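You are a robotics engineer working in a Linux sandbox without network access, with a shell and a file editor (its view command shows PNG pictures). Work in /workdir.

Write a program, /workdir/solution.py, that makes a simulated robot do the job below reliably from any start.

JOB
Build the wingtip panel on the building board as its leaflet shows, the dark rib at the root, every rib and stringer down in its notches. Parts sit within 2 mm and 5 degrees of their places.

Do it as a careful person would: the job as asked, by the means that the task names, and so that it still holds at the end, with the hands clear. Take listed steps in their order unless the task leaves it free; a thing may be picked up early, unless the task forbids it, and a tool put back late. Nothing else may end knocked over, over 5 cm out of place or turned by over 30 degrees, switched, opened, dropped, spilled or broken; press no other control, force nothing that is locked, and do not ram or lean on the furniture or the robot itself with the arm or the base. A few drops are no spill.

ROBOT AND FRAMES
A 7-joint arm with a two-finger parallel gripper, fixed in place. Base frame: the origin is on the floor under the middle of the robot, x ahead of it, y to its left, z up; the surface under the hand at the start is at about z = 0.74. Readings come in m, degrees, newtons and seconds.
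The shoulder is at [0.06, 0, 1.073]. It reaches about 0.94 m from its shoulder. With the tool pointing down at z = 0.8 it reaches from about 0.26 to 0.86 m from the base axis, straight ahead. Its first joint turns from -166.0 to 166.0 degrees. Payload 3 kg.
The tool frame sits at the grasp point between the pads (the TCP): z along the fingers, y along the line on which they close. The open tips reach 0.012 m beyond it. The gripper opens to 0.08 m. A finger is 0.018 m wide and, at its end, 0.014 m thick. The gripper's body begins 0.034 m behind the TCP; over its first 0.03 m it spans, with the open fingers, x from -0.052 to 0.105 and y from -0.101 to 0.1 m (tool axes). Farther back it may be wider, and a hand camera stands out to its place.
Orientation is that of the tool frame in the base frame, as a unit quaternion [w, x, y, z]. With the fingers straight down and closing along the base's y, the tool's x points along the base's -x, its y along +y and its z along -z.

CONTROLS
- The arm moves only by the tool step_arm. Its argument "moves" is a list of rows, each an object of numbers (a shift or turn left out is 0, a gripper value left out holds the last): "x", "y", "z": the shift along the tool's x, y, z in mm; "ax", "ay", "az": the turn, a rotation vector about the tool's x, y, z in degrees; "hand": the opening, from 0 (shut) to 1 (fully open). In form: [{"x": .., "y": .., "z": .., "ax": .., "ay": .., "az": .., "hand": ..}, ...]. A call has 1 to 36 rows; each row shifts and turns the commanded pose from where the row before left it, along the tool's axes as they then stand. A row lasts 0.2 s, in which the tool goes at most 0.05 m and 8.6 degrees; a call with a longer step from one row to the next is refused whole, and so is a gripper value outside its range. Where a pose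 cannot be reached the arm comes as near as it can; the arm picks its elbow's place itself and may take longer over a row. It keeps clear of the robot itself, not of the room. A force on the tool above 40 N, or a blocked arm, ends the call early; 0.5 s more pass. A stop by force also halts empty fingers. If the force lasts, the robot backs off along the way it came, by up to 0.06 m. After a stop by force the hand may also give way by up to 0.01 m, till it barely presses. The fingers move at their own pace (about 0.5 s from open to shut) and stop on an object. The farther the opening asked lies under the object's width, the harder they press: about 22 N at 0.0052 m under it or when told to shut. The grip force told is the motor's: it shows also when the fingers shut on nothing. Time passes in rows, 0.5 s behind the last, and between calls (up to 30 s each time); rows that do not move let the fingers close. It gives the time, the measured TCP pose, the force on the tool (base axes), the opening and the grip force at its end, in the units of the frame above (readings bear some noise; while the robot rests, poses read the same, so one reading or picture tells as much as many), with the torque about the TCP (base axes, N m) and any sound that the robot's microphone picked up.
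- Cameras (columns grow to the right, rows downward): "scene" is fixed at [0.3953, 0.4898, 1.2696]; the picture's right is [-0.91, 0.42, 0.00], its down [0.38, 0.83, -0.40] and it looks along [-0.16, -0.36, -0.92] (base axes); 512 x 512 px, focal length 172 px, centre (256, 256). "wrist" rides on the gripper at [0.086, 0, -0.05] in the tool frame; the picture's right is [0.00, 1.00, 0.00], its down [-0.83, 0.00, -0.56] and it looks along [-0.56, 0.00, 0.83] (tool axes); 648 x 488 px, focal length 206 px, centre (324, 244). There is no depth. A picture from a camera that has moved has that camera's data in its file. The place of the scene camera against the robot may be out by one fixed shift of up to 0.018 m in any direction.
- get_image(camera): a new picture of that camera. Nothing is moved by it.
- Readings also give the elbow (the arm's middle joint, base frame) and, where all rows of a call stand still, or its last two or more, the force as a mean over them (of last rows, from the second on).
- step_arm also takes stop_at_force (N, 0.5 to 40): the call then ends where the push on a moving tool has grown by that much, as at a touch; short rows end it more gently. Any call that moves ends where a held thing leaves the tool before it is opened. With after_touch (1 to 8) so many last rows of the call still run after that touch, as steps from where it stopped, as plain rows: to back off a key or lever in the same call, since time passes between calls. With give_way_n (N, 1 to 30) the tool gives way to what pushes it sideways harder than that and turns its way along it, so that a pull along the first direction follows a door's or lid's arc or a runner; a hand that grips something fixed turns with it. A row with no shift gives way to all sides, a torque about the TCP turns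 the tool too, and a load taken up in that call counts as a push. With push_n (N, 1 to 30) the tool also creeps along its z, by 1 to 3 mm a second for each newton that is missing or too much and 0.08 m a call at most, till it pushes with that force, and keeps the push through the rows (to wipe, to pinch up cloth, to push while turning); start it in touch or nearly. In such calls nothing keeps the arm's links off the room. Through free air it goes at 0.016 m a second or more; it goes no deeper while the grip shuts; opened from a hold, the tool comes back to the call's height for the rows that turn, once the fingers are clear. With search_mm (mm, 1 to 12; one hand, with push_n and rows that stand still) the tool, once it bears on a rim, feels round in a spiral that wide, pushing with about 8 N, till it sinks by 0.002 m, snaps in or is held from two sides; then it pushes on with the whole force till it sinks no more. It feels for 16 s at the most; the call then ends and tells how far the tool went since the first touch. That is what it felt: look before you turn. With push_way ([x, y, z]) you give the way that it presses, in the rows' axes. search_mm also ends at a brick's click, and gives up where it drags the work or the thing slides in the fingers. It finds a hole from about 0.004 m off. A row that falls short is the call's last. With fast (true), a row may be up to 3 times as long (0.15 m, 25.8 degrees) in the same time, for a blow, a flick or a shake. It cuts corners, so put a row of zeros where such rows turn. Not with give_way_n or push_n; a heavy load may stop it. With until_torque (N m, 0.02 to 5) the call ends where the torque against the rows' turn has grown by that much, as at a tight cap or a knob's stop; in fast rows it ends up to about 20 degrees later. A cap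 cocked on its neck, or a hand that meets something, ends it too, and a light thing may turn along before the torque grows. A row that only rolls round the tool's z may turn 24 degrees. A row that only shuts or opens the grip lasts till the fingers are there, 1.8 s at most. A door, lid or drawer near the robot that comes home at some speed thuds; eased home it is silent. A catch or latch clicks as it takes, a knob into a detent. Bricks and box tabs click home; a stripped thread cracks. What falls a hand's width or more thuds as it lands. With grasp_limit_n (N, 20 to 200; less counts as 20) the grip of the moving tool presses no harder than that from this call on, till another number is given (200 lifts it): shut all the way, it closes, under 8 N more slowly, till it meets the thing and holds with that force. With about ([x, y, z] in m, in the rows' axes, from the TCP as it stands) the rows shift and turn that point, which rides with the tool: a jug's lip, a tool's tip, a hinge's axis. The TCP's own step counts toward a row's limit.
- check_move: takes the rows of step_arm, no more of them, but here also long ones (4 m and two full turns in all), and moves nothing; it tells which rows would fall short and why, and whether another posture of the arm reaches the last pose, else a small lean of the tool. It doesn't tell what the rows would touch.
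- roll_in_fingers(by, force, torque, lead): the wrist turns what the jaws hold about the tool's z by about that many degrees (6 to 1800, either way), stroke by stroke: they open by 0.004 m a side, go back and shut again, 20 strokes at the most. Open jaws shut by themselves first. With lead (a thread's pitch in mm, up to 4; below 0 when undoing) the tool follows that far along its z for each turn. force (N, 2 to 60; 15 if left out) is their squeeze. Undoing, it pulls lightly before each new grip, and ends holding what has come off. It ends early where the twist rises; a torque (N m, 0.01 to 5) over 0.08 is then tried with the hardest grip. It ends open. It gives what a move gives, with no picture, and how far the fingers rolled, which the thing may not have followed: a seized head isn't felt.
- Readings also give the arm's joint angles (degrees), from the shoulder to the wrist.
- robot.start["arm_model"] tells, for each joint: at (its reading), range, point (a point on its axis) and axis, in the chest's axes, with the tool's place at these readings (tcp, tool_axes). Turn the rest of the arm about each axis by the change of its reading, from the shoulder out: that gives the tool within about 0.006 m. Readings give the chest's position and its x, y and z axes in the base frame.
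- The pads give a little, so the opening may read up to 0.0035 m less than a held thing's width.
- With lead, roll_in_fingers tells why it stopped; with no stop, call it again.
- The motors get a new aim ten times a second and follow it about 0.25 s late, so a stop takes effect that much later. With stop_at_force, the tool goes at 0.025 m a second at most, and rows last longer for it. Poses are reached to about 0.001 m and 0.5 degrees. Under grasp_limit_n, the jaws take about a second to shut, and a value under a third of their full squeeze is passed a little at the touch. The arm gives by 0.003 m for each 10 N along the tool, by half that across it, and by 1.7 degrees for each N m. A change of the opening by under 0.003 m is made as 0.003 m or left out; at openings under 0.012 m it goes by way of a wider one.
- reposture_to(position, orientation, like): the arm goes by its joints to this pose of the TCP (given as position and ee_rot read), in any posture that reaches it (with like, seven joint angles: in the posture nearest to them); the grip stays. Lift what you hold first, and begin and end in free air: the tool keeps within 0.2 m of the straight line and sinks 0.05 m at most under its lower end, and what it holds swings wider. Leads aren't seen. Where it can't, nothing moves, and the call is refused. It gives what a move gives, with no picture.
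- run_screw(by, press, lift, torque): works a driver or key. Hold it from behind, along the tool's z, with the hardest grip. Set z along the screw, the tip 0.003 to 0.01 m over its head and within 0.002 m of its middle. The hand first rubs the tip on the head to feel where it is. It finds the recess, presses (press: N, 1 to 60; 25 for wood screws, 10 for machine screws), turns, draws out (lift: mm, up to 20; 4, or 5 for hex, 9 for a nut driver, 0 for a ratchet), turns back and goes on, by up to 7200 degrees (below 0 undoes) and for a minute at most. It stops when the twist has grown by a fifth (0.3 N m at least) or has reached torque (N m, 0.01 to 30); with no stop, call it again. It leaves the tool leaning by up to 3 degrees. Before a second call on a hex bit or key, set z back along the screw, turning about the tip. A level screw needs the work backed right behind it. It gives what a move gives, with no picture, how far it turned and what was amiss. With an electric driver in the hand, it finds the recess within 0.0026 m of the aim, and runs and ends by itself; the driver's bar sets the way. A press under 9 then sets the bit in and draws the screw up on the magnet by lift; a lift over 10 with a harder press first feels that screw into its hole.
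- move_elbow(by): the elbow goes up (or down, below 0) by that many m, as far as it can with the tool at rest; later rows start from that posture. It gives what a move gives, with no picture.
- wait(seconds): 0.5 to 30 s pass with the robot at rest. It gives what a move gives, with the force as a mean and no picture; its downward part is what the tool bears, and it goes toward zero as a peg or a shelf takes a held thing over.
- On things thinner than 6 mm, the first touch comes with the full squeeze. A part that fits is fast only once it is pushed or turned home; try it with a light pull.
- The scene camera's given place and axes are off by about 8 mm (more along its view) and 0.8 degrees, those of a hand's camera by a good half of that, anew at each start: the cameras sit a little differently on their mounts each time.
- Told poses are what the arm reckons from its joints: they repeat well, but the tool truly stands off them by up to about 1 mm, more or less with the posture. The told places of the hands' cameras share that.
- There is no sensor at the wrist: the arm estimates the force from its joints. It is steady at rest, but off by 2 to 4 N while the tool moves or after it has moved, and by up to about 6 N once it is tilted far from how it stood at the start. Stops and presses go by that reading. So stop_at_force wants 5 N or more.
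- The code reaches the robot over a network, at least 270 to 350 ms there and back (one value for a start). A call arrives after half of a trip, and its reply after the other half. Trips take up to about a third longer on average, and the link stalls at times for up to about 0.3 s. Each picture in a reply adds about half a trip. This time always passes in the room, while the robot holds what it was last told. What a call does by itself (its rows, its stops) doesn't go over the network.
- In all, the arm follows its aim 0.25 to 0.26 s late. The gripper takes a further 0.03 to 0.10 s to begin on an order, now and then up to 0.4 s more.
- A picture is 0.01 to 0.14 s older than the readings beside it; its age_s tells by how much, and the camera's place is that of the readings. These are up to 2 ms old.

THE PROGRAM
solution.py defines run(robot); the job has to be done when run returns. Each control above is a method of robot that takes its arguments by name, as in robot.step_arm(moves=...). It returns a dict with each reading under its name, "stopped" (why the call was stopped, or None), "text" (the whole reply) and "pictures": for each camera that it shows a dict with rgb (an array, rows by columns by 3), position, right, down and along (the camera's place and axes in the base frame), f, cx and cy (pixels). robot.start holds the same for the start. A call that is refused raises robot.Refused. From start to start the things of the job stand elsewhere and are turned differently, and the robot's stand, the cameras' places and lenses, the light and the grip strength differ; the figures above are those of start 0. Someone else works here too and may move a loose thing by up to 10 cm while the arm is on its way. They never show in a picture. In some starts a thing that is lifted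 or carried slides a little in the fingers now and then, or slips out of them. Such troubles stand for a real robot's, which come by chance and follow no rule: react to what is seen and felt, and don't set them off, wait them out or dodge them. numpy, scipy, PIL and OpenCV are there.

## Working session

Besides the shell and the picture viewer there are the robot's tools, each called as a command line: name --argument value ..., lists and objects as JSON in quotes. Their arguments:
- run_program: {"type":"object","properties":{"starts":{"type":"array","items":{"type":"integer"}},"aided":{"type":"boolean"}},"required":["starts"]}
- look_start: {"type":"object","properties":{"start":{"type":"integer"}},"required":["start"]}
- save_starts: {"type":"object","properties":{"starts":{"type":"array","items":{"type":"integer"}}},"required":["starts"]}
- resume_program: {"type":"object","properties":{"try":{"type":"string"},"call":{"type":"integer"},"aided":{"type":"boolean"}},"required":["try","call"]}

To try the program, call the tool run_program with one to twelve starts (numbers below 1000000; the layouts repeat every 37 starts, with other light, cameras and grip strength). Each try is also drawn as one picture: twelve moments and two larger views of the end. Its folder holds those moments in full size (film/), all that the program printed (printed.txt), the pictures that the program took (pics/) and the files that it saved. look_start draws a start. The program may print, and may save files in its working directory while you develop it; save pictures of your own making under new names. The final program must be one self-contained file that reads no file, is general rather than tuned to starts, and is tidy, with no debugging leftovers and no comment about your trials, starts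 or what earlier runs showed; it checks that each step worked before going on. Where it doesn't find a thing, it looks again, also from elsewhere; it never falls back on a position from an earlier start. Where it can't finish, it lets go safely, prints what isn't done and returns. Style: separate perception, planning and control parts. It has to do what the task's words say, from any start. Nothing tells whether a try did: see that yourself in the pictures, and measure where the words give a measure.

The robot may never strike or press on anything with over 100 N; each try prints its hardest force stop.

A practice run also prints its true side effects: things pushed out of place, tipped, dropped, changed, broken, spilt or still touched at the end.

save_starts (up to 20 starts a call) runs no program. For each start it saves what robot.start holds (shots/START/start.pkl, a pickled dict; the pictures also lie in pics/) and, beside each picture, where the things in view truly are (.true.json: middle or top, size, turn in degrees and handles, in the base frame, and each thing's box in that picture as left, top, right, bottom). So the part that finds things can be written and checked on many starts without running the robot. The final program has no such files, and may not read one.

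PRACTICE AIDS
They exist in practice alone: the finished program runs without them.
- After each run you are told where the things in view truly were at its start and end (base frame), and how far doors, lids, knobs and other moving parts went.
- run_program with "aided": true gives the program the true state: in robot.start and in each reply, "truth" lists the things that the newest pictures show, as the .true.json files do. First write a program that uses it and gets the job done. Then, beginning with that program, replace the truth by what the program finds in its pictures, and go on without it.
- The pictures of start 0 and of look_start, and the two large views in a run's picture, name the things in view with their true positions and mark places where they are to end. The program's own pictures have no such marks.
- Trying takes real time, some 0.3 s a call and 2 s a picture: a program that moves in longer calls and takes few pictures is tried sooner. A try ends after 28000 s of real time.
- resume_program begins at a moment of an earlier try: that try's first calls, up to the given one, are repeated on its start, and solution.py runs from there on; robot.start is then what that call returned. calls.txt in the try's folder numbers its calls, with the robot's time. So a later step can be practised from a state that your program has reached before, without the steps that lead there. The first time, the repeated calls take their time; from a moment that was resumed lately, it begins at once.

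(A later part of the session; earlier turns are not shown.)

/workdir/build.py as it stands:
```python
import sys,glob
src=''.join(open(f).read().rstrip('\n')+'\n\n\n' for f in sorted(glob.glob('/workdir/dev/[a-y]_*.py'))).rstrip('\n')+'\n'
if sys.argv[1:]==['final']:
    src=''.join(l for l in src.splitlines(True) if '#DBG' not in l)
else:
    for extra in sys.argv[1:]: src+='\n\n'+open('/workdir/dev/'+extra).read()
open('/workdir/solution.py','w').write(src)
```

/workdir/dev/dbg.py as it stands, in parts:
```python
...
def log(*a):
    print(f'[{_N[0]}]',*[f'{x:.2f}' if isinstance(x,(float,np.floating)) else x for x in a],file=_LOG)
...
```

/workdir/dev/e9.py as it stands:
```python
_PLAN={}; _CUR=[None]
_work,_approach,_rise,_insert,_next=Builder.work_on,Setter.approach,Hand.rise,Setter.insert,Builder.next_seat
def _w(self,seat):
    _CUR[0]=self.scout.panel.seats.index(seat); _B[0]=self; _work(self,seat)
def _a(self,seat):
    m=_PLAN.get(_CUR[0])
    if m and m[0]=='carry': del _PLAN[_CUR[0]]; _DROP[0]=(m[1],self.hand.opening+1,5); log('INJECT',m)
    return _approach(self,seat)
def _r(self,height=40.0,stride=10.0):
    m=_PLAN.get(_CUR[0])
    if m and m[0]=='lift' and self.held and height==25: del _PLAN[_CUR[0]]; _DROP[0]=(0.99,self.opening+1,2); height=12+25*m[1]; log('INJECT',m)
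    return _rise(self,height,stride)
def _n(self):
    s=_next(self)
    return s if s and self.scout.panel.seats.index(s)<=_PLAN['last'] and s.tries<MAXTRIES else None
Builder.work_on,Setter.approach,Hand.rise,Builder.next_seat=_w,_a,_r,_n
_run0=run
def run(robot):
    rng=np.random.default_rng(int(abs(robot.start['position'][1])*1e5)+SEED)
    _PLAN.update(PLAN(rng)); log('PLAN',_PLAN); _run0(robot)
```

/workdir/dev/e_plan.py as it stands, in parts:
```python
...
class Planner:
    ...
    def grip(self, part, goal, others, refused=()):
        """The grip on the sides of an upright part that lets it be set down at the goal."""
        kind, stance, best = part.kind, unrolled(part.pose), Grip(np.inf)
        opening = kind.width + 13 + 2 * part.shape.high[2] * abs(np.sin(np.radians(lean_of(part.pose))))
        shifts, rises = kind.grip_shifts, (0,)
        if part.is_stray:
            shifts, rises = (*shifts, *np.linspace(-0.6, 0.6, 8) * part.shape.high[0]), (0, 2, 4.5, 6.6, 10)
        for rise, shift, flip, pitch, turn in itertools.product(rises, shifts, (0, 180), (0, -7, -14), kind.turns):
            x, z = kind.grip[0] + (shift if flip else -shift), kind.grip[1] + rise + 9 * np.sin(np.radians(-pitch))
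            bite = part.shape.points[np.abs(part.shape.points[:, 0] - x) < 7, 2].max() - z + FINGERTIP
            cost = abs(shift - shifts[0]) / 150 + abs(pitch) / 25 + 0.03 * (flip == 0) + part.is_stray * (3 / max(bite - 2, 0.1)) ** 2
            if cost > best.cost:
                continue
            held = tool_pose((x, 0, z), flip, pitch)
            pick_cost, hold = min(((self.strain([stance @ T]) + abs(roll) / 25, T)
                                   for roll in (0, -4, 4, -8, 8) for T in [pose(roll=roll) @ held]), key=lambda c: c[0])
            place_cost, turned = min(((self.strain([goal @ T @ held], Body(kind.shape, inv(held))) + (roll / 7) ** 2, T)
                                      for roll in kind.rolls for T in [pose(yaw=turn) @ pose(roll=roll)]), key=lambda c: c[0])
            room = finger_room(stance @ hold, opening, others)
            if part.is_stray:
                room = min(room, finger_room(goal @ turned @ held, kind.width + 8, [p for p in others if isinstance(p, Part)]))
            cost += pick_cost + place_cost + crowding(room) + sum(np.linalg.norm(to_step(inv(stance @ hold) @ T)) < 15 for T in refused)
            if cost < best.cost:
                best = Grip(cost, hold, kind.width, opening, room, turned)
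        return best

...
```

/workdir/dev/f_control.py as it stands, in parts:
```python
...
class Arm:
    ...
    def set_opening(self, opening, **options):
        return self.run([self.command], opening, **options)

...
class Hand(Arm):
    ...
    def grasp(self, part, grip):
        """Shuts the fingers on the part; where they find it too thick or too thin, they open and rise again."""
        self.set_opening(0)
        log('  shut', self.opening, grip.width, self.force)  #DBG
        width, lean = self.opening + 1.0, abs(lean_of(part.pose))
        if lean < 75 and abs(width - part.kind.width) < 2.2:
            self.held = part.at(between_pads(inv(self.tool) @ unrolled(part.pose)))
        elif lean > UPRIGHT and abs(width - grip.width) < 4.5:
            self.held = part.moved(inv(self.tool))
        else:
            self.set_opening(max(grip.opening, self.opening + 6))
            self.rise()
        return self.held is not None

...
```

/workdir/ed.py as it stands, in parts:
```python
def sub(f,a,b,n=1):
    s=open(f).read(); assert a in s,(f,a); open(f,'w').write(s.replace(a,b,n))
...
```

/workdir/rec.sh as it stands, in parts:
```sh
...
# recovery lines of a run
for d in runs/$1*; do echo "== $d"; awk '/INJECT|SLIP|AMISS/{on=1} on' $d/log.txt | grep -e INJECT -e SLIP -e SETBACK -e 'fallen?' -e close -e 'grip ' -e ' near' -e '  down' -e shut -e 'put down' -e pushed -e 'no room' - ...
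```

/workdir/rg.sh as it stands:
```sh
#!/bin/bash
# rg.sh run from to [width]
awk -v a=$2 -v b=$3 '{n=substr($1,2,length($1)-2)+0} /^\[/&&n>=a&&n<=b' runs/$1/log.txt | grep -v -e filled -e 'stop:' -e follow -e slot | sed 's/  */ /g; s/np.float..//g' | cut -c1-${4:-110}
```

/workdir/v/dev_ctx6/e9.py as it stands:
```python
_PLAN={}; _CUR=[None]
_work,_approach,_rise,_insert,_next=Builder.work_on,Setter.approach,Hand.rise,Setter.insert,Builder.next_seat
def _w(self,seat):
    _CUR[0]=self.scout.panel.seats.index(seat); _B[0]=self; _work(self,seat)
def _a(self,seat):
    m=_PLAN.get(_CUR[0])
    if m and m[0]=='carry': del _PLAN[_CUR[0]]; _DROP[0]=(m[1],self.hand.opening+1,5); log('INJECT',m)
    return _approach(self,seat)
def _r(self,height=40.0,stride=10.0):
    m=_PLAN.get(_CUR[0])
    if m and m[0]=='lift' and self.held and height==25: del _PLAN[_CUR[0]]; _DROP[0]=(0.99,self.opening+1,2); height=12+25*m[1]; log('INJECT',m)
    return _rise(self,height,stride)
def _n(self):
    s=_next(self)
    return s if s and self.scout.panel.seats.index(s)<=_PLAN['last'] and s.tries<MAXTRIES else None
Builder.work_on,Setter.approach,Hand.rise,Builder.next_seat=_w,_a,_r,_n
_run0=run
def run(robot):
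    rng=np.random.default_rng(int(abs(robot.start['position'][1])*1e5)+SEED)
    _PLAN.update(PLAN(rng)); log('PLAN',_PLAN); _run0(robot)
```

run_program --starts '[0,1,2,3,4,5]'

```text
start 0: the program ran to its end; ended at 422 s after 252 calls; force stops 0; side effects: none; picture: runs/036_start0/film.png
truly, at the start (base frame, m): building board middle [0.396, 0.425, 0.752], turned -51.0 degrees; leading edge strip middle [0.718, 0.159, 0.749], turned 43.0 degrees; trailing edge strip middle [0.601, 0.248, 0.759], turned 45.0 degrees; slotted spar middle [0.748, 0.125, 0.751], turned -130.0 degrees; dark root rib middle [0.174, 0.65, 0.763], turned -68.0 degrees; wing rib middle [0.149, 0.713, 0.763], turned -68.0 degrees; wing rib middle [0.136, 0.744, 0.763], turned -68.0 degrees; wing rib middle [0.162, 0.681, 0.763], turned -68.0 degrees; wing rib middle [0.187, 0.619, 0.763], turned -68.0 degrees; wing rib middle [0.2, 0.587, 0.763], turned -68.0 degrees; square stringer middle [0.629, 0.219, 0.757], turned 45.0 degrees; square stringer middle [0.653, 0.196, 0.757], turned 45.0 degrees; strip rest middle [0.622, 0.226, 0.751], turned 45.0 degrees
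truly, at the end (base frame, m): building board middle [0.396, 0.425, 0.752], turned -51.0 degrees; leading edge strip middle [0.453, 0.472, 0.765], turned -51.0 degrees; trailing edge strip middle [0.337, 0.379, 0.761], turned -51.0 degrees; slotted spar middle [0.411, 0.438, 0.767], turned -51.0 degrees; dark root rib middle [0.309, 0.536, 0.771], turned -51.0 degrees; wing rib middle [0.149, 0.713, 0.763], turned -68.0 degrees; wing rib middle [0.136, 0.744, 0.763], turned -68.0 degrees; wing rib middle [0.343, 0.492, 0.771], turned -51.0 degrees; wing rib middle [0.187, 0.619, 0.763], turned -68.0 degrees; wing rib middle [0.2, 0.587, 0.763], turned -68.0 degrees; square stringer middle [0.629, 0.219, 0.757], turned 45.0 degrees; square stringer middle [0.653, 0.196, 0.757], turned 45.0 degrees; leaflet middle [0.577, 0.611, 0.873], turned -46.0 degrees; rib holder middle [0.168, 0.666, 0.747], turned -68.0 degrees; strip rest middle [0.622, 0.226, 0.751], turned 45.0 degrees
the trailing edge has slipped out of the fingers
the leading edge has slipped out of the fingers
the spar has slipped out of the fingers
the dark rib has slipped out of the fingers
the rib has slipped out of the fingers
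not done: rib at x -28, y 0 mm, rib at x 28, y 0 mm, rib at x 84, y 0 mm, rib at x 140, y 0 mm, stringer at x 0, y -21 mm, stringer at x 0, y 44 mm

start 1: the program ran to its end; ended at 492 s after 252 calls; force stops 0; side effects: none; picture: runs/036_start1/film.png
truly, at the start (base frame, m): building board middle [0.363, 0.396, 0.752], turned -39.0 degrees; leading edge strip middle [0.536, 0.181, 0.763], turned 56.0 degrees; trailing edge strip middle [0.573, 0.156, 0.759], turned 56.0 degrees; slotted spar middle [0.743, 0.109, 0.751], turned -138.0 degrees; dark root rib middle [0.124, 0.639, 0.763], turned -76.0 degrees; wing rib middle [0.108, 0.705, 0.763], turned -76.0 degrees; wing rib middle [0.1, 0.738, 0.763], turned -76.0 degrees; wing rib middle [0.116, 0.672, 0.763], turned -76.0 degrees; wing rib middle [0.132, 0.606, 0.763], turned -76.0 degrees; wing rib middle [0.14, 0.573, 0.763], turned -76.0 degrees; square stringer middle [0.607, 0.134, 0.757], turned 56.0 degrees; square stringer middle [0.634, 0.116, 0.757], turned 56.0 degrees; leaflet middle [0.553, 0.594, 0.873], turned -45.0 degrees; rib holder middle [0.12, 0.655, 0.747], turned -76.0 degrees
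truly, at the end (base frame, m): building board middle [0.363, 0.396, 0.752], turned -39.0 degrees; leading edge strip middle [0.41, 0.454, 0.765], turned -39.0 degrees; trailing edge strip middle [0.316, 0.339, 0.761], turned -39.0 degrees; slotted spar middle [0.375, 0.412, 0.767], turned -39.0 degrees; dark root rib middle [0.255, 0.486, 0.771], turned -39.0 degrees; wing rib middle [0.298, 0.45, 0.771], turned -39.0 degrees; wing rib middle [0.1, 0.738, 0.763], turned -76.0 degrees; wing rib middle [0.116, 0.672, 0.763], turned -76.0 degrees; wing rib middle [0.132, 0.606, 0.763], turned -76.0 degrees; wing rib middle [0.14, 0.573, 0.763], turned -76.0 degrees; square stringer middle [0.607, 0.134, 0.757], turned 56.0 degrees; square stringer middle [0.634, 0.116, 0.757], turned 56.0 degrees; leaflet middle [0.553, 0.594, 0.873], turned -45.0 degrees; rib holder middle [0.12, 0.655, 0.747], turned -76.0 degrees; strip rest middle [0.598, 0.14, 0.751], turned 56.0 degrees
the trailing edge has slipped out of the fingers
the leading edge has slipped out of the fingers
the spar has slipped out of the fingers
the dark rib has slipped out of the fingers
the rib has slipped out of the fingers
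not done: rib at x -28, y 0 mm, rib at x 28, y 0 mm, rib at x 84, y 0 mm, rib at x 140, y 0 mm, stringer at x 0, y -21 mm, stringer at x 0, y 44 mm

start 2: the program ran to its end; ended at 442 s after 243 calls; force stops 1, the hardest at 40 N; side effects: none; picture: runs/036_start2/film.png
truly, at the start (base frame, m): building board middle [0.468, 0.435, 0.752], turned -47.0 degrees; leading edge strip middle [0.585, 0.227, 0.763], turned 46.0 degrees; trailing edge strip middle [0.649, 0.217, 0.759], turned 41.0 degrees; slotted spar middle [0.744, 0.089, 0.759], turned 23.0 degrees; dark root rib middle [0.252, 0.709, 0.763], turned -13.0 degrees; wing rib middle [0.186, 0.724, 0.763], turned -13.0 degrees; wing rib middle [0.153, 0.732, 0.763], turned -13.0 degrees; wing rib middle [0.219, 0.717, 0.763], turned -13.0 degrees; wing rib middle [0.285, 0.701, 0.763], turned -13.0 degrees; wing rib middle [0.318, 0.693, 0.763], turned -13.0 degrees; square stringer middle [0.676, 0.187, 0.757], turned 41.0 degrees; square stringer middle [0.698, 0.162, 0.757], turned 41.0 degrees; rib holder middle [0.236, 0.713, 0.747], turned -13.0 degrees
truly, at the end (base frame, m): building board middle [0.468, 0.435, 0.752], turned -47.0 degrees; leading edge strip middle [0.522, 0.486, 0.765], turned -47.0 degrees; trailing edge strip middle [0.413, 0.385, 0.761], turned -47.0 degrees; slotted spar middle [0.482, 0.449, 0.767], turned 133.0 degrees; dark root rib middle [0.372, 0.538, 0.771], turned -47.0 degrees; wing rib middle [0.186, 0.724, 0.763], turned -13.0 degrees; wing rib middle [0.41, 0.497, 0.771], turned -47.0 degrees; wing rib middle [0.219, 0.717, 0.763], turned -13.0 degrees; wing rib middle [0.285, 0.701, 0.763], turned -13.0 degrees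; wing rib middle [0.318, 0.693, 0.763], turned -13.0 degrees; square stringer middle [0.676, 0.187, 0.757], turned 41.0 degrees; square stringer middle [0.698, 0.162, 0.757], turned 41.0 degrees; leaflet middle [0.641, 0.592, 0.873], turned -45.0 degrees; rib holder middle [0.236, 0.713, 0.747], turned -13.0 degrees; strip rest middle [0.669, 0.194, 0.751], turned 41.0 degrees
the trailing edge has slipped out of the fingers
the leading edge has slipped out of the fingers
the arm was stopped: stopped in row 1: the force on the tool passed its limit at 40 N (the readings are from after the stop); the commanded pose is now the measured one
the spar has slipped out of the fingers
the dark rib has slipped out of the fingers
the rib has slipped out of the fingers
not done: rib at x -28, y 0 mm, rib at x 28, y 0 mm, rib at x 84, y 0 mm, rib at x 140, y 0 mm, stringer at x 0, y -21 mm, stringer at x 0, y 44 mm

start 3: the program ran to its end; ended at 449 s after 239 calls; force stops 0; side effects: none; picture: runs/036_start3/film.png
truly, at the start (base frame, m): building board middle [0.433, 0.484, 0.752], turned -44.0 degrees; leading edge strip middle [0.612, 0.272, 0.763], turned 67.0 degrees; trailing edge strip middle [0.654, 0.254, 0.759], turned 67.0 degrees; slotted spar middle [0.753, 0.213, 0.765], turned 67.0 degrees; dark root rib middle [0.256, 0.743, 0.763], turned -35.0 degrees; wing rib middle [0.2, 0.781, 0.763], turned -35.0 degrees; wing rib middle [0.172, 0.801, 0.763], turned -35.0 degrees; wing rib middle [0.228, 0.762, 0.763], turned -35.0 degrees; wing rib middle [0.284, 0.724, 0.763], turned -35.0 degrees; wing rib middle [0.312, 0.704, 0.763], turned -35.0 degrees; square stringer middle [0.691, 0.239, 0.757], turned 67.0 degrees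; square stringer middle [0.721, 0.226, 0.757], turned 67.0 degrees; rib holder middle [0.242, 0.753, 0.747], turned -35.0 degrees
truly, at the end (base frame, m): building board middle [0.433, 0.484, 0.752], turned -44.0 degrees; leading edge strip middle [0.484, 0.537, 0.765], turned -44.0 degrees; trailing edge strip middle [0.381, 0.43, 0.761], turned -44.0 degrees; slotted spar middle [0.447, 0.498, 0.767], turned 136.0 degrees; dark root rib middle [0.333, 0.582, 0.771], turned -44.0 degrees; wing rib middle [0.2, 0.782, 0.763], turned -34.0 degrees; wing rib middle [0.172, 0.801, 0.763], turned -34.0 degrees; wing rib middle [0.228, 0.762, 0.763], turned -34.0 degrees; wing rib middle [0.284, 0.724, 0.763], turned -34.0 degrees; wing rib middle [0.373, 0.543, 0.771], turned -44.0 degrees; square stringer middle [0.691, 0.239, 0.757], turned 68.0 degrees; square stringer middle [0.721, 0.226, 0.757], turned 68.0 degrees; rib holder middle [0.242, 0.753, 0.747], turned -34.0 degrees; leaflet middle [0.583, 0.725, 0.873], turned -46.0 degrees
the trailing edge has slipped out of the fingers
the leading edge has slipped out of the fingers
the spar has slipped out of the fingers
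the dark rib has slipped out of the fingers
the rib has slipped out of the fingers
not done: rib at x -28, y 0 mm, rib at x 28, y 0 mm, rib at x 84, y 0 mm, rib at x 140, y 0 mm, stringer at x 0, y -21 mm, stringer at x 0, y 44 mm

start 4: the program ran to its end; ended at 429 s after 257 calls; force stops 0; side effects: none; picture: runs/036_start4/film.png
truly, at the start (base frame, m): building board middle [0.437, 0.407, 0.752], turned 139.0 degrees; leading edge strip middle [0.616, 0.235, 0.763], turned 55.0 degrees; trailing edge strip middle [0.653, 0.21, 0.759], turned 55.0 degrees; slotted spar middle [0.777, 0.105, 0.751], turned -137.0 degrees; dark root rib middle [0.182, 0.635, 0.763], turned -70.0 degrees; wing rib middle [0.159, 0.699, 0.763], turned -70.0 degrees; wing rib middle [0.148, 0.731, 0.763], turned -70.0 degrees; wing rib middle [0.17, 0.667, 0.763], turned -70.0 degrees; wing rib middle [0.193, 0.603, 0.763], turned -70.0 degrees; wing rib middle [0.205, 0.571, 0.763], turned -70.0 degrees; square stringer middle [0.686, 0.187, 0.757], turned 55.0 degrees; square stringer middle [0.713, 0.168, 0.757], turned 55.0 degrees; strip rest middle [0.678, 0.192, 0.751], turned 55.0 degrees
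truly, at the end (base frame, m): building board middle [0.437, 0.407, 0.752], turned 139.0 degrees; leading edge strip middle [0.389, 0.351, 0.765], turned 139.0 degrees; trailing edge strip middle [0.486, 0.464, 0.761], turned 139.0 degrees; slotted spar middle [0.424, 0.393, 0.767], turned -41.0 degrees; dark root rib middle [0.543, 0.315, 0.771], turned 139.0 degrees; wing rib middle [0.159, 0.699, 0.763], turned -70.0 degrees; wing rib middle [0.148, 0.731, 0.763], turned -70.0 degrees; wing rib middle [0.17, 0.667, 0.763], turned -70.0 degrees; wing rib middle [0.501, 0.352, 0.771], turned 139.0 degrees; wing rib middle [0.205, 0.571, 0.763], turned -70.0 degrees; square stringer middle [0.686, 0.187, 0.757], turned 55.0 degrees; square stringer middle [0.713, 0.168, 0.757], turned 55.0 degrees; leaflet middle [0.573, 0.662, 0.873], turned -45.0 degrees; strip rest middle [0.678, 0.192, 0.751], turned 55.0 degrees; rib holder middle [0.176, 0.651, 0.747], turned -70.0 degrees
the trailing edge has slipped out of the fingers
the leading edge has slipped out of the fingers
the spar has slipped out of the fingers
the dark rib has slipped out of the fingers
the rib has slipped out of the fingers
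not done: rib at x -28, y 0 mm, rib at x 28, y 0 mm, rib at x 84, y 0 mm, rib at x 140, y 0 mm, stringer at x 0, y -21 mm, stringer at x 0, y 44 mm

start 5: the program ran to its end; ended at 456 s after 254 calls; force stops 0; side effects: none; picture: runs/036_start5/film.png
truly, at the start (base frame, m): building board middle [0.405, 0.504, 0.752], turned -41.0 degrees; leading edge strip middle [0.546, 0.292, 0.763], turned 42.0 degrees; trailing edge strip middle [0.576, 0.259, 0.759], turned 42.0 degrees; slotted spar middle [0.649, 0.179, 0.765], turned 42.0 degrees; dark root rib middle [0.131, 0.693, 0.763], turned -60.0 degrees; wing rib middle [0.097, 0.751, 0.763], turned -60.0 degrees; wing rib middle [0.08, 0.781, 0.763], turned -60.0 degrees; wing rib middle [0.114, 0.722, 0.763], turned -60.0 degrees; wing rib middle [0.148, 0.663, 0.763], turned -60.0 degrees; wing rib middle [0.165, 0.634, 0.763], turned -60.0 degrees; square stringer middle [0.603, 0.229, 0.757], turned 42.0 degrees; square stringer middle [0.626, 0.205, 0.757], turned 42.0 degrees; strip rest middle [0.597, 0.237, 0.751], turned 42.0 degrees
truly, at the end (base frame, m): building board middle [0.405, 0.504, 0.752], turned -41.0 degrees; leading edge strip middle [0.454, 0.56, 0.765], turned -41.0 degrees; trailing edge strip middle [0.356, 0.449, 0.761], turned -41.0 degrees; slotted spar middle [0.418, 0.519, 0.767], turned 139.0 degrees; dark root rib middle [0.3, 0.597, 0.771], turned -41.0 degrees; wing rib middle [0.097, 0.752, 0.763], turned -60.0 degrees; wing rib middle [0.08, 0.781, 0.763], turned -60.0 degrees; wing rib middle [0.114, 0.722, 0.763], turned -60.0 degrees; wing rib middle [0.342, 0.56, 0.771], turned -41.0 degrees; wing rib middle [0.165, 0.634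, 0.763], turned -60.0 degrees; square stringer middle [0.605, 0.228, 0.757], turned 42.0 degrees; square stringer middle [0.627, 0.203, 0.757], turned 42.0 degrees; leaflet middle [0.561, 0.674, 0.873], turned -45.0 degrees; rib holder middle [0.122, 0.707, 0.747], turned -60.0 degrees; strip rest middle [0.598, 0.235, 0.751], turned 42.0 degrees
the trailing edge has slipped out of the fingers
the leading edge has slipped out of the fingers
the arm was stopped: stopped in row 1: the held thing left the tool; the commanded pose is now the measured one
the spar has slipped out of the fingers
the dark rib has slipped out of the fingers
the rib has slipped out of the fingers
not done: rib at x -28, y 0 mm, rib at x 28, y 0 mm, rib at x 84, y 0 mm, rib at x 140, y 0 mm, stringer at x 0, y -21 mm, stringer at x 0, y 44 mm
```

```bash
cd /workdir && python3 sm.py 036 | cut -c1-330; for r in 2 5; do echo == $r; grep -v -e follow -e filled -e INSPECT -e align -e ' hold' -e slid runs/036_start$r/log.txt | grep -B12 -A14 'was stopped' | sed 's/  */ /g; s/np.float..//g' | cut -c1-130; done; grep -h -e 'fallen?' -e close runs/036*/log.txt | sed 's/  */ /g' | awk '{print $NF}' | tr '\n' ' '
```

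```text
036_start0 t0 t1 l0 l1 s0 s6! d0 d1 r0 r2 | max [0.5 0.7 0.7 1.3 0.3 0.1] sup 0.82 fol 0.69 | j3 -11..47 [29]the trailing edge has slipped out of the finge [74]the leading edge has slipped out of the finger [117]the spar has slipped out of the fingers [181]the dark rib has slipped out of the fingers [217]the rib has slipped out 
036_start1 t0 t1 l0 l1 s0 s1 d0 d1 r0 r2 | max [0.5 0.3 0.6 1.2 0.3 0.2] sup 0.86 fol 0.68 | j3 -18..48 [26]the trailing edge has slipped out of the finge [67]the leading edge has slipped out of the finger [116]the spar has slipped out of the fingers [180]the dark rib has slipped out of the fingers [216]the rib has slipped out o
036_start2 t0 t1 l0 l0 l1 s0 s1 d0 d1 r0 r1 | max [0.4 0.2 0.6 1.  0.1 0.2] sup 0.89 fol 0.79 | j3 -18..43 [26]the trailing edge has slipped out of the finge [77]the leading edge has slipped out of the finger [90]40N [90]the arm was stopped: stopped in row 1: the for [129]the spar has slipped out of the fingers [173]the dark rib
036_start3 t0 t2 l0 l1 s0 s1 d0 d2 r0 r2 | max [0.3 0.5 0.7 1.  0.1 0.2] sup 0.83 fol 0.73 | j3 -32..39 [26]the trailing edge has slipped out of the finge [66]the leading edge has slipped out of the finger [106]the spar has slipped out of the fingers [150]the dark rib has slipped out of the fingers [176]slidd(0,-2,-1) [194]the r
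036_start4 t0 t1 l0 l1 s0 s1 d0 d2 r0 r2 | max [0.5 0.3 0.7 1.1 0.1 0.2] sup 0.85 fol 0.73 | j3 -13..51 [29]the trailing edge has slipped out of the finge [78]the leading edge has slipped out of the finger [125]the spar has slipped out of the fingers [173]the dark rib has slipped out of the fingers [191]slidd(-0,-7,-1) [218]the 
036_start5 t0 t1 l0 l0 l1 s0 s1 d0 d1 r0 r2 | max [0.5 0.4 0.7 1.3 0.2 0.2] sup 0.89 fol 0.72 | j3 -31..40 [28]the trailing edge has slipped out of the finge [75]the leading edge has slipped out of the finger [88]the arm was stopped: stopped in row 1: the hel [129]the spar has slipped out of the fingers [179]the dark rib has sli
== 2
[75] shut 15.00 16.00 [1.2 0.2 1.1]
[75] INJECT ('lift', 0.4972678291868121)
[77] stop: injected drop
[77] SETBACK the leading edge has slipped out of the fingers
[77] SLIP at [584.8 227.2 791.2] [232.9 -58.2 34.93]
[77] ===== leading edge at x 0, y 73 mm
[81] fallen? 30 leading edge [584.34 226.89 764.82] 45.63 0.26 0.92
[85] close [584.43 227.22 764.22] 45.65 0.21 0.00 0.96 0.82
[85] grip 1.15 [ 0. 0. 21.5 0. -0. 0. ] [0. 0. 0. 3. 0. 0.] 29.14 22.67
[87] near [-0.31 -0.03 -0.01 -0.04 -0.03 -0.01] 0.97 0.92 238.53
[89] down [-0.5 0.07 0.12 0.15 -0.03 -0.01] [ 0.6 -0.2 0.4]
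[90] stop: stopped in row 1: the force on the tool passed its limit at 40 N (the readings are from after the stop); the commanded 
[90] SETBACK the arm was stopped: stopped in row 1: the force on the tool passed its limit at 40 N (the readings are from after th
[90] ===== leading edge at x 0, y 73 mm
[94] fallen? 30 leading edge [584.25 226.17 764.36] 46.00 0.05 0.93
[98] close [584.22 226.22 763.91] 46.00 0.13 0.00 0.97 0.87
[98] grip 1.15 [ 0. 0. 21.5 0. -0. 0. ] [0. 0. 0. 3. 0. 0.] 29.09 23.15
[100] near [ 0.48 -0. 0.31 0.12 -0.08 0.01] 0.96 0.89 240.03
[102] down [-0.01 -0.24 0.92 -0.12 -0.22 -0.04] [-0.7 0.4 0.9]
[103] shut 13.70 16.00 [-0.1 0.7 1.6]
[105] HOLD [-0.26 0.19 0.54 -0.23 0.09 0.02] 0.57 0.80 13.70
[114] stop: stopped in row 10: the force on the tool changed by as much as was asked; the commanded pose now lies on the row's lin
[114] DOWN True 12.49 0.89 [0.1 0. 1.6] [0.17 0.11 0.02]
[115] sits (0, 0) [-0.11 0.49 0.56 0.04 1.03 0.06]
[122] ===== spar at x 0, y 19 mm
[122] grip 0.03 [ 0. 0. 20. 0. -0. 0.] [ 0. 0. 0. 0. 0. 180.] 25.53 42.14
[124] near [ 1.21 -1.22 -0.01 0.35 0.05 0.39] 0.93 0.89 271.90
== 5
[73] shut 15.00 16.00 [-2.6 1.7 1.6]
[73] INJECT ('lift', 0.31178708651986686)
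[75] stop: injected drop
[75] SETBACK the leading edge has slipped out of the fingers
[75] SLIP at [546.8 291.7 786.8] [246.13 -65.61 30.5 ]
[75] ===== leading edge at x 0, y 73 mm
[79] fallen? 30 leading edge [546.32 291.11 766.1 ] 41.45 0.49 0.76
[83] close [545.94 291.14 764.4 ] 41.46 0.54 -0.01 0.96 0.86
[83] grip 1.40 [ 0. 0. 21.5 0. -0. 0. ] [0. 0. 0. 3. 0. 0.] 29.36 32.68
[85] near [ 0.07 -0.47 -0.22 -0.1 -0.02 0.02] 0.96 0.94 250.57
[87] down [-0.12 -0.11 -0.13 0.21 0.09 0.15] [-1.7 0.7 1.7]
[88] stop: stopped in row 1: the held thing left the tool; the commanded pose is now the measured one
[88] SETBACK the arm was stopped: stopped in row 1: the held thing left the tool; the commanded pose is now the measured one
[88] ===== leading edge at x 0, y 73 mm
[92] fallen? 30 leading edge [546.18 291.53 764.57] 41.12 0.57 0.92
[96] close [545.87 291.93 764.36] 41.11 0.56 -0.01 0.96 0.90
[96] grip 1.40 [ 0. 0. 21.5 0. -0. 0. ] [0. 0. 0. 3. 0. 0.] 29.37 31.93
[98] near [ 0.04 -0.38 -0.18 -0.09 -0.01 0.01] 0.96 0.92 250.05
[100] down [ 0.26 0.44 0.37 0.11 0.04 -0.1 ] [-0.7 0.6 2.6]
[101] shut 13.70 16.00 [-1.4 1.5 3.1]
[103] HOLD [-0.23 0.04 -0.16 -0.14 0.85 -0.45] 0.53 0.36 13.70
[114] stop: stopped in row 9: the force on the tool changed by as much as was asked; the commanded pose now lies on the row's line
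[114] DOWN True 12.41 1.81 [-0.8 2.2 0.9] [-0.18 -0.09 0. ]
[115] sits (0, 0) [-0.33 0.72 1.15 0.59 1.22 -0.04]
[122] ===== spar at x 0, y 19 mm
[122] grip 0.03 [ 0. 0. 20. 0. -0. 0.] [ 0. 0. 0. 0. 0. 180.] 19.41 8.23
[124] near [ 1.67 -0.67 -0.52 0.04 0.02 0.08] 0.95 0.86 226.07
0.87 0.84 0.75 0.76 0.84 0.74 0.79 0.64 0.76 0.67 0.85 0.77 0.86 0.80 0.75 0.52 0.86 0.49 0.74 0.80 0.75 0.60 0.76 0.72 0.92 0.88 0.92 0.82 0.93 0.87 0.91 0.71 0.76 0.72 0.86 0.84 0.92 0.73 0.91 0.88 0.73 0.82 0.50 0.80 0.72 0.82 0.79 0.89 0.78 0.86 0.83 0.76 0.54 0.77 0.62 0.82 0.75 0.87 0.76 0.76 0.86 0.92 0.90 0.77 0.84 0.78 0.67 0.81 0.78 
```

```bash
cd /workdir && python3 - <<'EOF'
import glob,re,numpy as np
def nums(s): return [float(x) for x in re.findall(r'-?\d+\.?\d*(?:e-?\d+)?',s)]
for f in sorted(glob.glob('runs/029_*/log.txt')+glob.glob('runs/031_*/log.txt')+glob.glob('runs/033_*/log.txt')):
    k=0;out=[]
    for l in open(f):
        if '=====' in l: seat=l.split()[2][0]
        if ' HOLD' in l: k=0
        if 'DOWN' in l: k=100
        if ' HOLD' in l or ' hold' in l:
            x=nums(l[l.find(']')+1:])
            if x[2]<-2.4: out.append(f'{seat}:{"lift" if k==0 else "travel" if k==1 else "align" if k<100 else "insert"}({x[2]:.0f},{x[4]:.0f})')
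            k+=1
    if out: print(f.split('/')[1],*out)
EOF
./rg.sh 036_start0 125 172 120 | grep -e near -e grip -e shut -e HOLD -e DOWN -e stuck -e sits -e close | head -30
```

```text
029_start21 r:lift(-5,0) r:travel(-3,-1)
029_start22 r:travel(-3,1)
029_start26 t:travel(-4,-0) r:travel(-4,2)
029_start27 r:travel(-6,1)
029_start29 r:travel(-3,1)
029_start31 t:travel(-3,-0) r:travel(-3,1) s:insert(-5,-0)
031_start36 l:travel(-8,-1)
031_start44 s:travel(-9,6)
031_start45 t:travel(-3,0) r:travel(-3,1)
031_start46 s:travel(-3,0) r:travel(-3,-1) s:lift(-9,7)
033_start44 r:travel(-3,-1)
[125] close [747.71 125.19 752.4 ] 49.68 0.10 0.05 0.89 0.74
[125] grip 0.09 [ 0. 0. 20. 0. -0. 0.] [ 0. 0. 0. 0. 0. 180.] 19.08 25.15
[127] near [-0.6 -0.13 -0.26 0.45 0.11 0.03] 0.95 0.84 204.03
[130] shut 5.70 6.00 [ 0. -0.9 -0.1]
[132] HOLD [-0.2 0.14 0.01 0.07 0.19 0.04] 0.80 0.70 5.70
[137] DOWN True 12.64 5.14 [ 1.6 -1.9 0.4] [0.13 0.28 0.08]
[139] DOWN True 8.04 5.34 [ 1.2 -1.1 2.2] [0.07 0.24 0.06]
[141] DOWN True 8.04 5.04 [-1.4 -0.2 -0.5] [ 0.04 0.03 -0.04]
[143] DOWN True 8.24 5.34 [-1.3 -0.2 0. ] [-0.09 0.07 0.16]
[145] DOWN True 8.24 5.24 [-0.2 -0.4 -1.4] [ 0.04 0. -0.03]
[145] stuck (0, 0)
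[156] DOWN True 12.61 0.61 [ 0.5 -1.2 0.9] [0.13 0.14 0.11]
[157] sits (0, 0) [ 0.37 -0.3 0.57 -0.18 -0.03 -0.02]
```

```bash
cd /workdir && cat > /tmp/e.py <<'EOF'
from ed import *
sub(E,'''            cost = abs(shift - shifts[0]) / 150 + abs(pitch) / 25 + 0.03 * (flip == 0) + part.is_stray * (3 / max(bite - 2, 0.1)) ** 2
''','''            cost = abs(shift - shifts[0]) / 150 + abs(pitch) / 25 + 0.03 * (flip == 0) + rise / 8
            cost += part.is_stray * (3 / max(bite - 2, 0.1)) ** 2
''')
sub(F,'''        self.set_opening(0)
''','''        with suppress(Setback):
            self.set_opening(0)
''')
EOF
PYTHONPATH=. python3 /tmp/e.py && cat > dev/e9a.py <<'EOF'
SEED=2; MAXTRIES=7
def PLAN(rng):
    mode=lambda: ('carry',float(0.1+0.85*rng.random()))
    return {0:mode(),1:mode(),2:mode(),'last':2}
EOF
python3 build.py e9a.py e9.py dbg.py
```

```text
(no output)
```

run_program --starts '[6,7,8,9,10,11]'

```text
start 6: the program ran to its end; ended at 371 s after 177 calls; force stops 0; side effects: none; picture: runs/037_start6/film.png
truly, at the start (base frame, m): building board middle [0.386, 0.509, 0.752], turned -49.0 degrees; leading edge strip middle [0.549, 0.291, 0.763], turned 36.0 degrees; trailing edge strip middle [0.575, 0.254, 0.759], turned 36.0 degrees; slotted spar middle [0.639, 0.167, 0.765], turned 36.0 degrees; dark root rib middle [0.106, 0.709, 0.763], turned -37.0 degrees; wing rib middle [0.052, 0.75, 0.763], turned -37.0 degrees; wing rib middle [0.024, 0.77, 0.763], turned -37.0 degrees; wing rib middle [0.079, 0.729, 0.763], turned -37.0 degrees; wing rib middle [0.133, 0.689, 0.763], turned -37.0 degrees; wing rib middle [0.16, 0.668, 0.763], turned -37.0 degrees; square stringer middle [0.599, 0.222, 0.757], turned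 36.0 degrees; square stringer middle [0.618, 0.195, 0.757], turned 36.0 degrees; leaflet middle [0.538, 0.697, 0.873], turned -44.0 degrees; strip rest middle [0.593, 0.23, 0.751], turned 36.0 degrees
truly, at the end (base frame, m): building board middle [0.386, 0.509, 0.752], turned -49.0 degrees; leading edge strip middle [0.442, 0.558, 0.765], turned -49.0 degrees; trailing edge strip middle [0.33, 0.461, 0.761], turned -49.0 degrees; slotted spar middle [0.401, 0.523, 0.767], turned 131.0 degrees; dark root rib middle [0.106, 0.709, 0.763], turned -37.0 degrees; wing rib middle [0.052, 0.75, 0.763], turned -37.0 degrees; wing rib middle [0.024, 0.77, 0.763], turned -37.0 degrees; wing rib middle [0.079, 0.729, 0.763], turned -37.0 degrees; wing rib middle [0.133, 0.689, 0.763], turned -37.0 degrees; wing rib middle [0.16, 0.668, 0.763], turned -37.0 degrees; square stringer middle [0.599, 0.222, 0.757], turned 36.0 degrees; square stringer middle [0.618, 0.195, 0.757], turned 36.0 degrees; leaflet middle [0.538, 0.697, 0.873], turned -44.0 degrees; strip rest middle [0.593, 0.23, 0.751], turned 36.0 degrees; rib holder middle [0.092, 0.719, 0.747], turned -37.0 degrees
the trailing edge has slipped out of the fingers
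the leading edge has slipped out of the fingers
the spar has slipped out of the fingers
not done: dark rib at x -140, y 0 mm, rib at x -84, y 0 mm, rib at x -28, y 0 mm, rib at x 28, y 0 mm, rib at x 84, y 0 mm, rib at x 140, y 0 mm, stringer at x 0, y -21 mm, stringer at x 0, y 44 mm

start 7: the program ran to its end; ended at 284 s after 139 calls; force stops 0; side effects: none; picture: runs/037_start7/film.png
truly, at the start (base frame, m): building board middle [0.428, 0.543, 0.752], turned -46.0 degrees; leading edge strip middle [0.677, 0.408, 0.763], turned 48.0 degrees; trailing edge strip middle [0.711, 0.378, 0.759], turned 48.0 degrees; slotted spar middle [0.791, 0.306, 0.765], turned 48.0 degrees; dark root rib middle [0.155, 0.744, 0.763], turned -36.0 degrees; wing rib middle [0.1, 0.784, 0.763], turned -36.0 degrees; wing rib middle [0.072, 0.804, 0.763], turned -36.0 degrees; wing rib middle [0.127, 0.764, 0.763], turned -36.0 degrees; wing rib middle [0.182, 0.724, 0.763], turned -36.0 degrees; wing rib middle [0.21, 0.704, 0.763], turned -36.0 degrees; square stringer middle [0.74, 0.351, 0.757], turned 48.0 degrees; square stringer middle [0.765, 0.329, 0.757], turned 48.0 degrees
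truly, at the end (base frame, m): building board middle [0.428, 0.543, 0.752], turned -46.0 degrees; leading edge strip middle [0.481, 0.595, 0.765], turned -46.0 degrees; trailing edge strip middle [0.375, 0.491, 0.761], turned -46.0 degrees; slotted spar middle [0.443, 0.557, 0.767], turned 134.0 degrees; dark root rib middle [0.155, 0.744, 0.763], turned -36.0 degrees; wing rib middle [0.1, 0.784, 0.763], turned -36.0 degrees; wing rib middle [0.072, 0.804, 0.763], turned -36.0 degrees; wing rib middle [0.127, 0.764, 0.763], turned -36.0 degrees; wing rib middle [0.182, 0.724, 0.763], turned -36.0 degrees; wing rib middle [0.21, 0.704, 0.763], turned -36.0 degrees; square stringer middle [0.74, 0.352, 0.757], turned 48.0 degrees; square stringer middle [0.765, 0.33, 0.757], turned 48.0 degrees; leaflet middle [0.568, 0.726, 0.873], turned -44.0 degrees; rib holder middle [0.141, 0.754, 0.747], turned -36.0 degrees; strip rest middle [0.733, 0.358, 0.751], turned 48.0 degrees
the trailing edge has slipped out of the fingers
the leading edge has slipped out of the fingers
the spar has slipped out of the fingers
not done: dark rib at x -140, y 0 mm, rib at x -84, y 0 mm, rib at x -28, y 0 mm, rib at x 28, y 0 mm, rib at x 84, y 0 mm, rib at x 140, y 0 mm, stringer at x 0, y -21 mm, stringer at x 0, y 44 mm

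start 8: the program ran to its end; ended at 910 s after 570 calls; force stops 0; side effects: none; picture: runs/037_start8/film.png
truly, at the start (base frame, m): building board middle [0.302, 0.465, 0.752], turned -46.0 degrees; leading edge strip middle [0.463, 0.315, 0.763], turned 45.0 degrees; trailing edge strip middle [0.495, 0.283, 0.759], turned 45.0 degrees; slotted spar middle [0.645, 0.225, 0.751], turned 47.0 degrees; dark root rib middle [0.036, 0.685, 0.763], turned -66.0 degrees; wing rib middle [0.008, 0.747, 0.763], turned -66.0 degrees; wing rib middle [-0.005, 0.779, 0.763], turned -66.0 degrees; wing rib middle [0.022, 0.716, 0.763], turned -66.0 degrees; wing rib middle [0.049, 0.654, 0.763], turned -66.0 degrees; wing rib middle [0.063, 0.623, 0.763], turned -66.0 degrees; square stringer middle [0.523, 0.255, 0.757], turned 45.0 degrees; square stringer middle [0.547, 0.231, 0.757], turned 45.0 degrees; leaflet middle [0.421, 0.679, 0.873], turned -49.0 degrees
truly, at the end (base frame, m): building board middle [0.302, 0.465, 0.752], turned -46.0 degrees; leading edge strip middle [0.393, 0.476, 0.771], turned -46.0 degrees; trailing edge strip middle [0.248, 0.413, 0.761], turned -46.0 degrees; slotted spar middle [0.507, 0.202, 0.762], turned 44.0 degrees; dark root rib middle [0.036, 0.685, 0.763], turned -66.0 degrees; wing rib middle [0.008, 0.747, 0.763], turned -66.0 degrees; wing rib middle [-0.005, 0.779, 0.763], turned -66.0 degrees; wing rib middle [0.022, 0.716, 0.763], turned -66.0 degrees; wing rib middle [0.049, 0.654, 0.763], turned -66.0 degrees; wing rib middle [0.063, 0.623, 0.763], turned -66.0 degrees; square stringer middle [0.523, 0.255, 0.757], turned 45.0 degrees; square stringer middle [0.547, 0.231, 0.757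], turned 45.0 degrees; leaflet middle [0.421, 0.679, 0.873], turned -49.0 degrees; strip rest middle [0.516, 0.262, 0.751], turned 45.0 degrees; rib holder middle [0.029, 0.701, 0.747], turned -66.0 degrees
the trailing edge has slipped out of the fingers
the leading edge has slipped out of the fingers
the leading edge does not go into its seat
the leading edge does not go into its seat
the leading edge at x 0, y 73 mm does not sit as it should
the spar has slipped out of the fingers
the fallen spar is not to be had
the fallen spar is not to be had
the fallen spar is not to be had
the leading edge does not go into its seat
the leading edge at x 0, y 73 mm does not sit as it should
the leading edge at x 0, y 73 mm does not sit as it should
not done: leading edge at x 0, y 73 mm, spar at x 0, y 19 mm, dark rib at x -140, y 0 mm, rib at x -84, y 0 mm, rib at x -28, y 0 mm, rib at x 28, y 0 mm, rib at x 84, y 0 mm, rib at x 140, y 0 mm, stringer at x 0, y -21 mm, stringer at x 0, y 44 mm

start 9: the program ran to its end; ended at 849 s after 325 calls; force stops 1, the hardest at 40 N; side effects: none; picture: runs/037_start9/film.png
truly, at the start (base frame, m): building board middle [0.562, 0.127, 0.752], turned -95.0 degrees; leading edge strip middle [0.558, -0.111, 0.763], turned 0.0 degrees; trailing edge strip middle [0.558, -0.156, 0.759], turned 0.0 degrees; slotted spar middle [0.579, -0.319, 0.751], turned -176.0 degrees; dark root rib middle [0.547, 0.474, 0.763], turned -78.0 degrees; wing rib middle [0.532, 0.541, 0.763], turned -78.0 degrees; wing rib middle [0.525, 0.574, 0.763], turned -78.0 degrees; wing rib middle [0.54, 0.507, 0.763], turned -78.0 degrees; wing rib middle [0.554, 0.441, 0.763], turned -78.0 degrees; wing rib middle [0.561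, 0.408, 0.763], turned -78.0 degrees; square stringer middle [0.558, -0.196, 0.757], turned 0.0 degrees; square stringer middle [0.558, -0.229, 0.757], turned 0.0 degrees; leaflet middle [0.8, 0.13, 0.873], turned -89.0 degrees; rib holder middle [0.543, 0.491, 0.747], turned -78.0 degrees; strip rest middle [0.558, -0.186, 0.751], turned 0.0 degrees
truly, at the end (base frame, m): leading edge strip middle [0.559, -0.162, 0.76], turned -1.0 degrees; dark root rib middle [0.547, 0.474, 0.763], turned -78.0 degrees; wing rib middle [0.532, 0.541, 0.763], turned -78.0 degrees; wing rib middle [0.525, 0.574, 0.763], turned -78.0 degrees; wing rib middle [0.54, 0.507, 0.763], turned -78.0 degrees; wing rib middle [0.554, 0.441, 0.763], turned -78.0 degrees; wing rib middle [0.561, 0.408, 0.763], turned -78.0 degrees; square stringer middle [0.558, -0.195, 0.757], turned 0.0 degrees; square stringer middle [0.558, -0.228, 0.757], turned 0.0 degrees; rib holder middle [0.543, 0.491, 0.747], turned -78.0 degrees
the trailing edge has slipped out of the fingers
the leading edge has slipped out of the fingers
the fingers did not close on the leading edge
the fingers did not close on the leading edge
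the fingers did not close on the leading edge
the spar has slipped out of the fingers
no leading edge is to be seen
no leading edge is to be seen
no leading edge is to be seen
not done: leading edge at x 0, y 73 mm, dark rib at x -140, y 0 mm, rib at x -84, y 0 mm, rib at x -28, y 0 mm, rib at x 28, y 0 mm, rib at x 84, y 0 mm, rib at x 140, y 0 mm, stringer at x 0, y -21 mm, stringer at x 0, y 44 mm

start 10: the program ran to its end; ended at 616 s after 295 calls; force stops 0; side effects: none; picture: runs/037_start10/film.png
truly, at the start (base frame, m): building board middle [0.461, 0.454, 0.752], turned -44.0 degrees; leading edge strip middle [0.686, 0.27, 0.763], turned 49.0 degrees; trailing edge strip middle [0.72, 0.241, 0.759], turned 49.0 degrees; slotted spar middle [0.802, 0.17, 0.765], turned 49.0 degrees; dark root rib middle [0.237, 0.699, 0.763], turned -31.0 degrees; wing rib middle [0.179, 0.735, 0.763], turned -31.0 degrees; wing rib middle [0.15, 0.752, 0.763], turned -31.0 degrees; wing rib middle [0.208, 0.717, 0.763], turned -31.0 degrees; wing rib middle [0.266, 0.682, 0.763], turned -31.0 degrees; wing rib middle [0.295, 0.664, 0.763], turned -31.0 degrees; square stringer middle [0.751, 0.214, 0.757], turned 49.0 degrees; square stringer middle [0.776, 0.193, 0.757], turned 49.0 degrees; leaflet middle [0.63, 0.645, 0.873], turned -40.0 degrees; strip rest middle [0.743, 0.221, 0.751], turned 49.0 degrees
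truly, at the end (base frame, m): building board middle [0.461, 0.454, 0.752], turned -44.0 degrees; leading edge strip middle [0.513, 0.507, 0.765], turned -44.0 degrees; trailing edge strip middle [0.409, 0.401, 0.761], turned -44.0 degrees; slotted spar middle [0.38, 0.37, 0.743], turned -44.0 degrees; dark root rib middle [0.237, 0.699, 0.763], turned -31.0 degrees; wing rib middle [0.179, 0.735, 0.763], turned -31.0 degrees; wing rib middle [0.15, 0.752, 0.763], turned -31.0 degrees; wing rib middle [0.208, 0.717, 0.763], turned -31.0 degrees; wing rib middle [0.266, 0.682, 0.763], turned -31.0 degrees; wing rib middle [0.295, 0.664, 0.763], turned -31.0 degrees; square stringer middle [0.75, 0.215, 0.757], turned 49.0 degrees; square stringer middle [0.775, 0.193, 0.757], turned 49.0 degrees; leaflet middle [0.63, 0.645, 0.873], turned -40.0 degrees; rib holder middle [0.223, 0.708, 0.747], turned -31.0 degrees; strip rest middle [0.743, 0.221, 0.751], turned 49.0 degrees
the trailing edge has slipped out of the fingers
the trailing edge at x 0, y -75 mm does not sit as it should
the trailing edge at x 0, y -75 mm does not sit as it should
the leading edge has slipped out of the fingers
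the spar has slipped out of the fingers
the spar has slipped out of the fingers
the fallen spar is not to be had
the fallen spar is not to be had
the fingers did not close on the spar
the fingers did not close on the spar
the fingers did not close on the spar
not done: spar at x 0, y 19 mm, dark rib at x -140, y 0 mm, rib at x -84, y 0 mm, rib at x -28, y 0 mm, rib at x 28, y 0 mm, rib at x 84, y 0 mm, rib at x 140, y 0 mm, stringer at x 0, y -21 mm, stringer at x 0, y 44 mm

start 11: the program ran to its end; ended at 1439 s after 963 calls; force stops 0; side effects: none; picture: runs/037_start11/film.png
truly, at the start (base frame, m): building board middle [0.539, 0.515, 0.752], turned -47.0 degrees; leading edge strip middle [0.734, 0.328, 0.763], turned 36.0 degrees; trailing edge strip middle [0.761, 0.291, 0.759], turned 36.0 degrees; slotted spar middle [0.824, 0.204, 0.765], turned 36.0 degrees; dark root rib middle [0.304, 0.716, 0.763], turned -54.0 degrees; wing rib middle [0.264, 0.771, 0.763], turned -54.0 degrees; wing rib middle [0.244, 0.798, 0.763], turned -54.0 degrees; wing rib middle [0.284, 0.743, 0.763], turned -54.0 degrees; wing rib middle [0.324, 0.688, 0.763], turned -54.0 degrees; wing rib middle [0.344, 0.661, 0.763], turned -54.0 degrees; square stringer middle [0.784, 0.259, 0.757], turned 36.0 degrees; square stringer middle [0.804, 0.232, 0.757], turned 36.0 degrees
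truly, at the end (base frame, m): building board middle [0.539, 0.516, 0.752], turned -47.0 degrees; leading edge strip middle [0.593, 0.567, 0.765], turned -47.0 degrees; trailing edge strip middle [0.486, 0.464, 0.761], turned -47.0 degrees; slotted spar middle [0.593, 0.486, 0.772], turned 134.0 degrees; dark root rib middle [0.304, 0.716, 0.763], turned -54.0 degrees; wing rib middle [0.264, 0.771, 0.763], turned -54.0 degrees; wing rib middle [0.244, 0.798, 0.763], turned -54.0 degrees; wing rib middle [0.284, 0.743, 0.763], turned -54.0 degrees; wing rib middle [0.324, 0.688, 0.763], turned -54.0 degrees; wing rib middle [0.344, 0.661, 0.763], turned -54.0 degrees; square stringer middle [0.785, 0.258, 0.757], turned 36.0 degrees; square stringer middle [0.804, 0.231, 0.757], turned 36.0 degrees; leaflet middle [0.731, 0.705, 0.873], turned -45.0 degrees; rib holder middle [0.294, 0.73, 0.747], turned -54.0 degrees; strip rest middle [0.779, 0.266, 0.751], turned 36.0 degrees
the trailing edge has slipped out of the fingers
the leading edge has slipped out of the fingers
the spar has slipped out of the fingers
the spar does not go into its seat
the spar does not go into its seat
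the spar does not go into its seat
the spar does not go into its seat
the spar does not go into its seat
the spar does not go into its seat
not done: spar at x 0, y 19 mm, dark rib at x -140, y 0 mm, rib at x -84, y 0 mm, rib at x -28, y 0 mm, rib at x 28, y 0 mm, rib at x 84, y 0 mm, rib at x 140, y 0 mm, stringer at x 0, y -21 mm, stringer at x 0, y 44 mm
```

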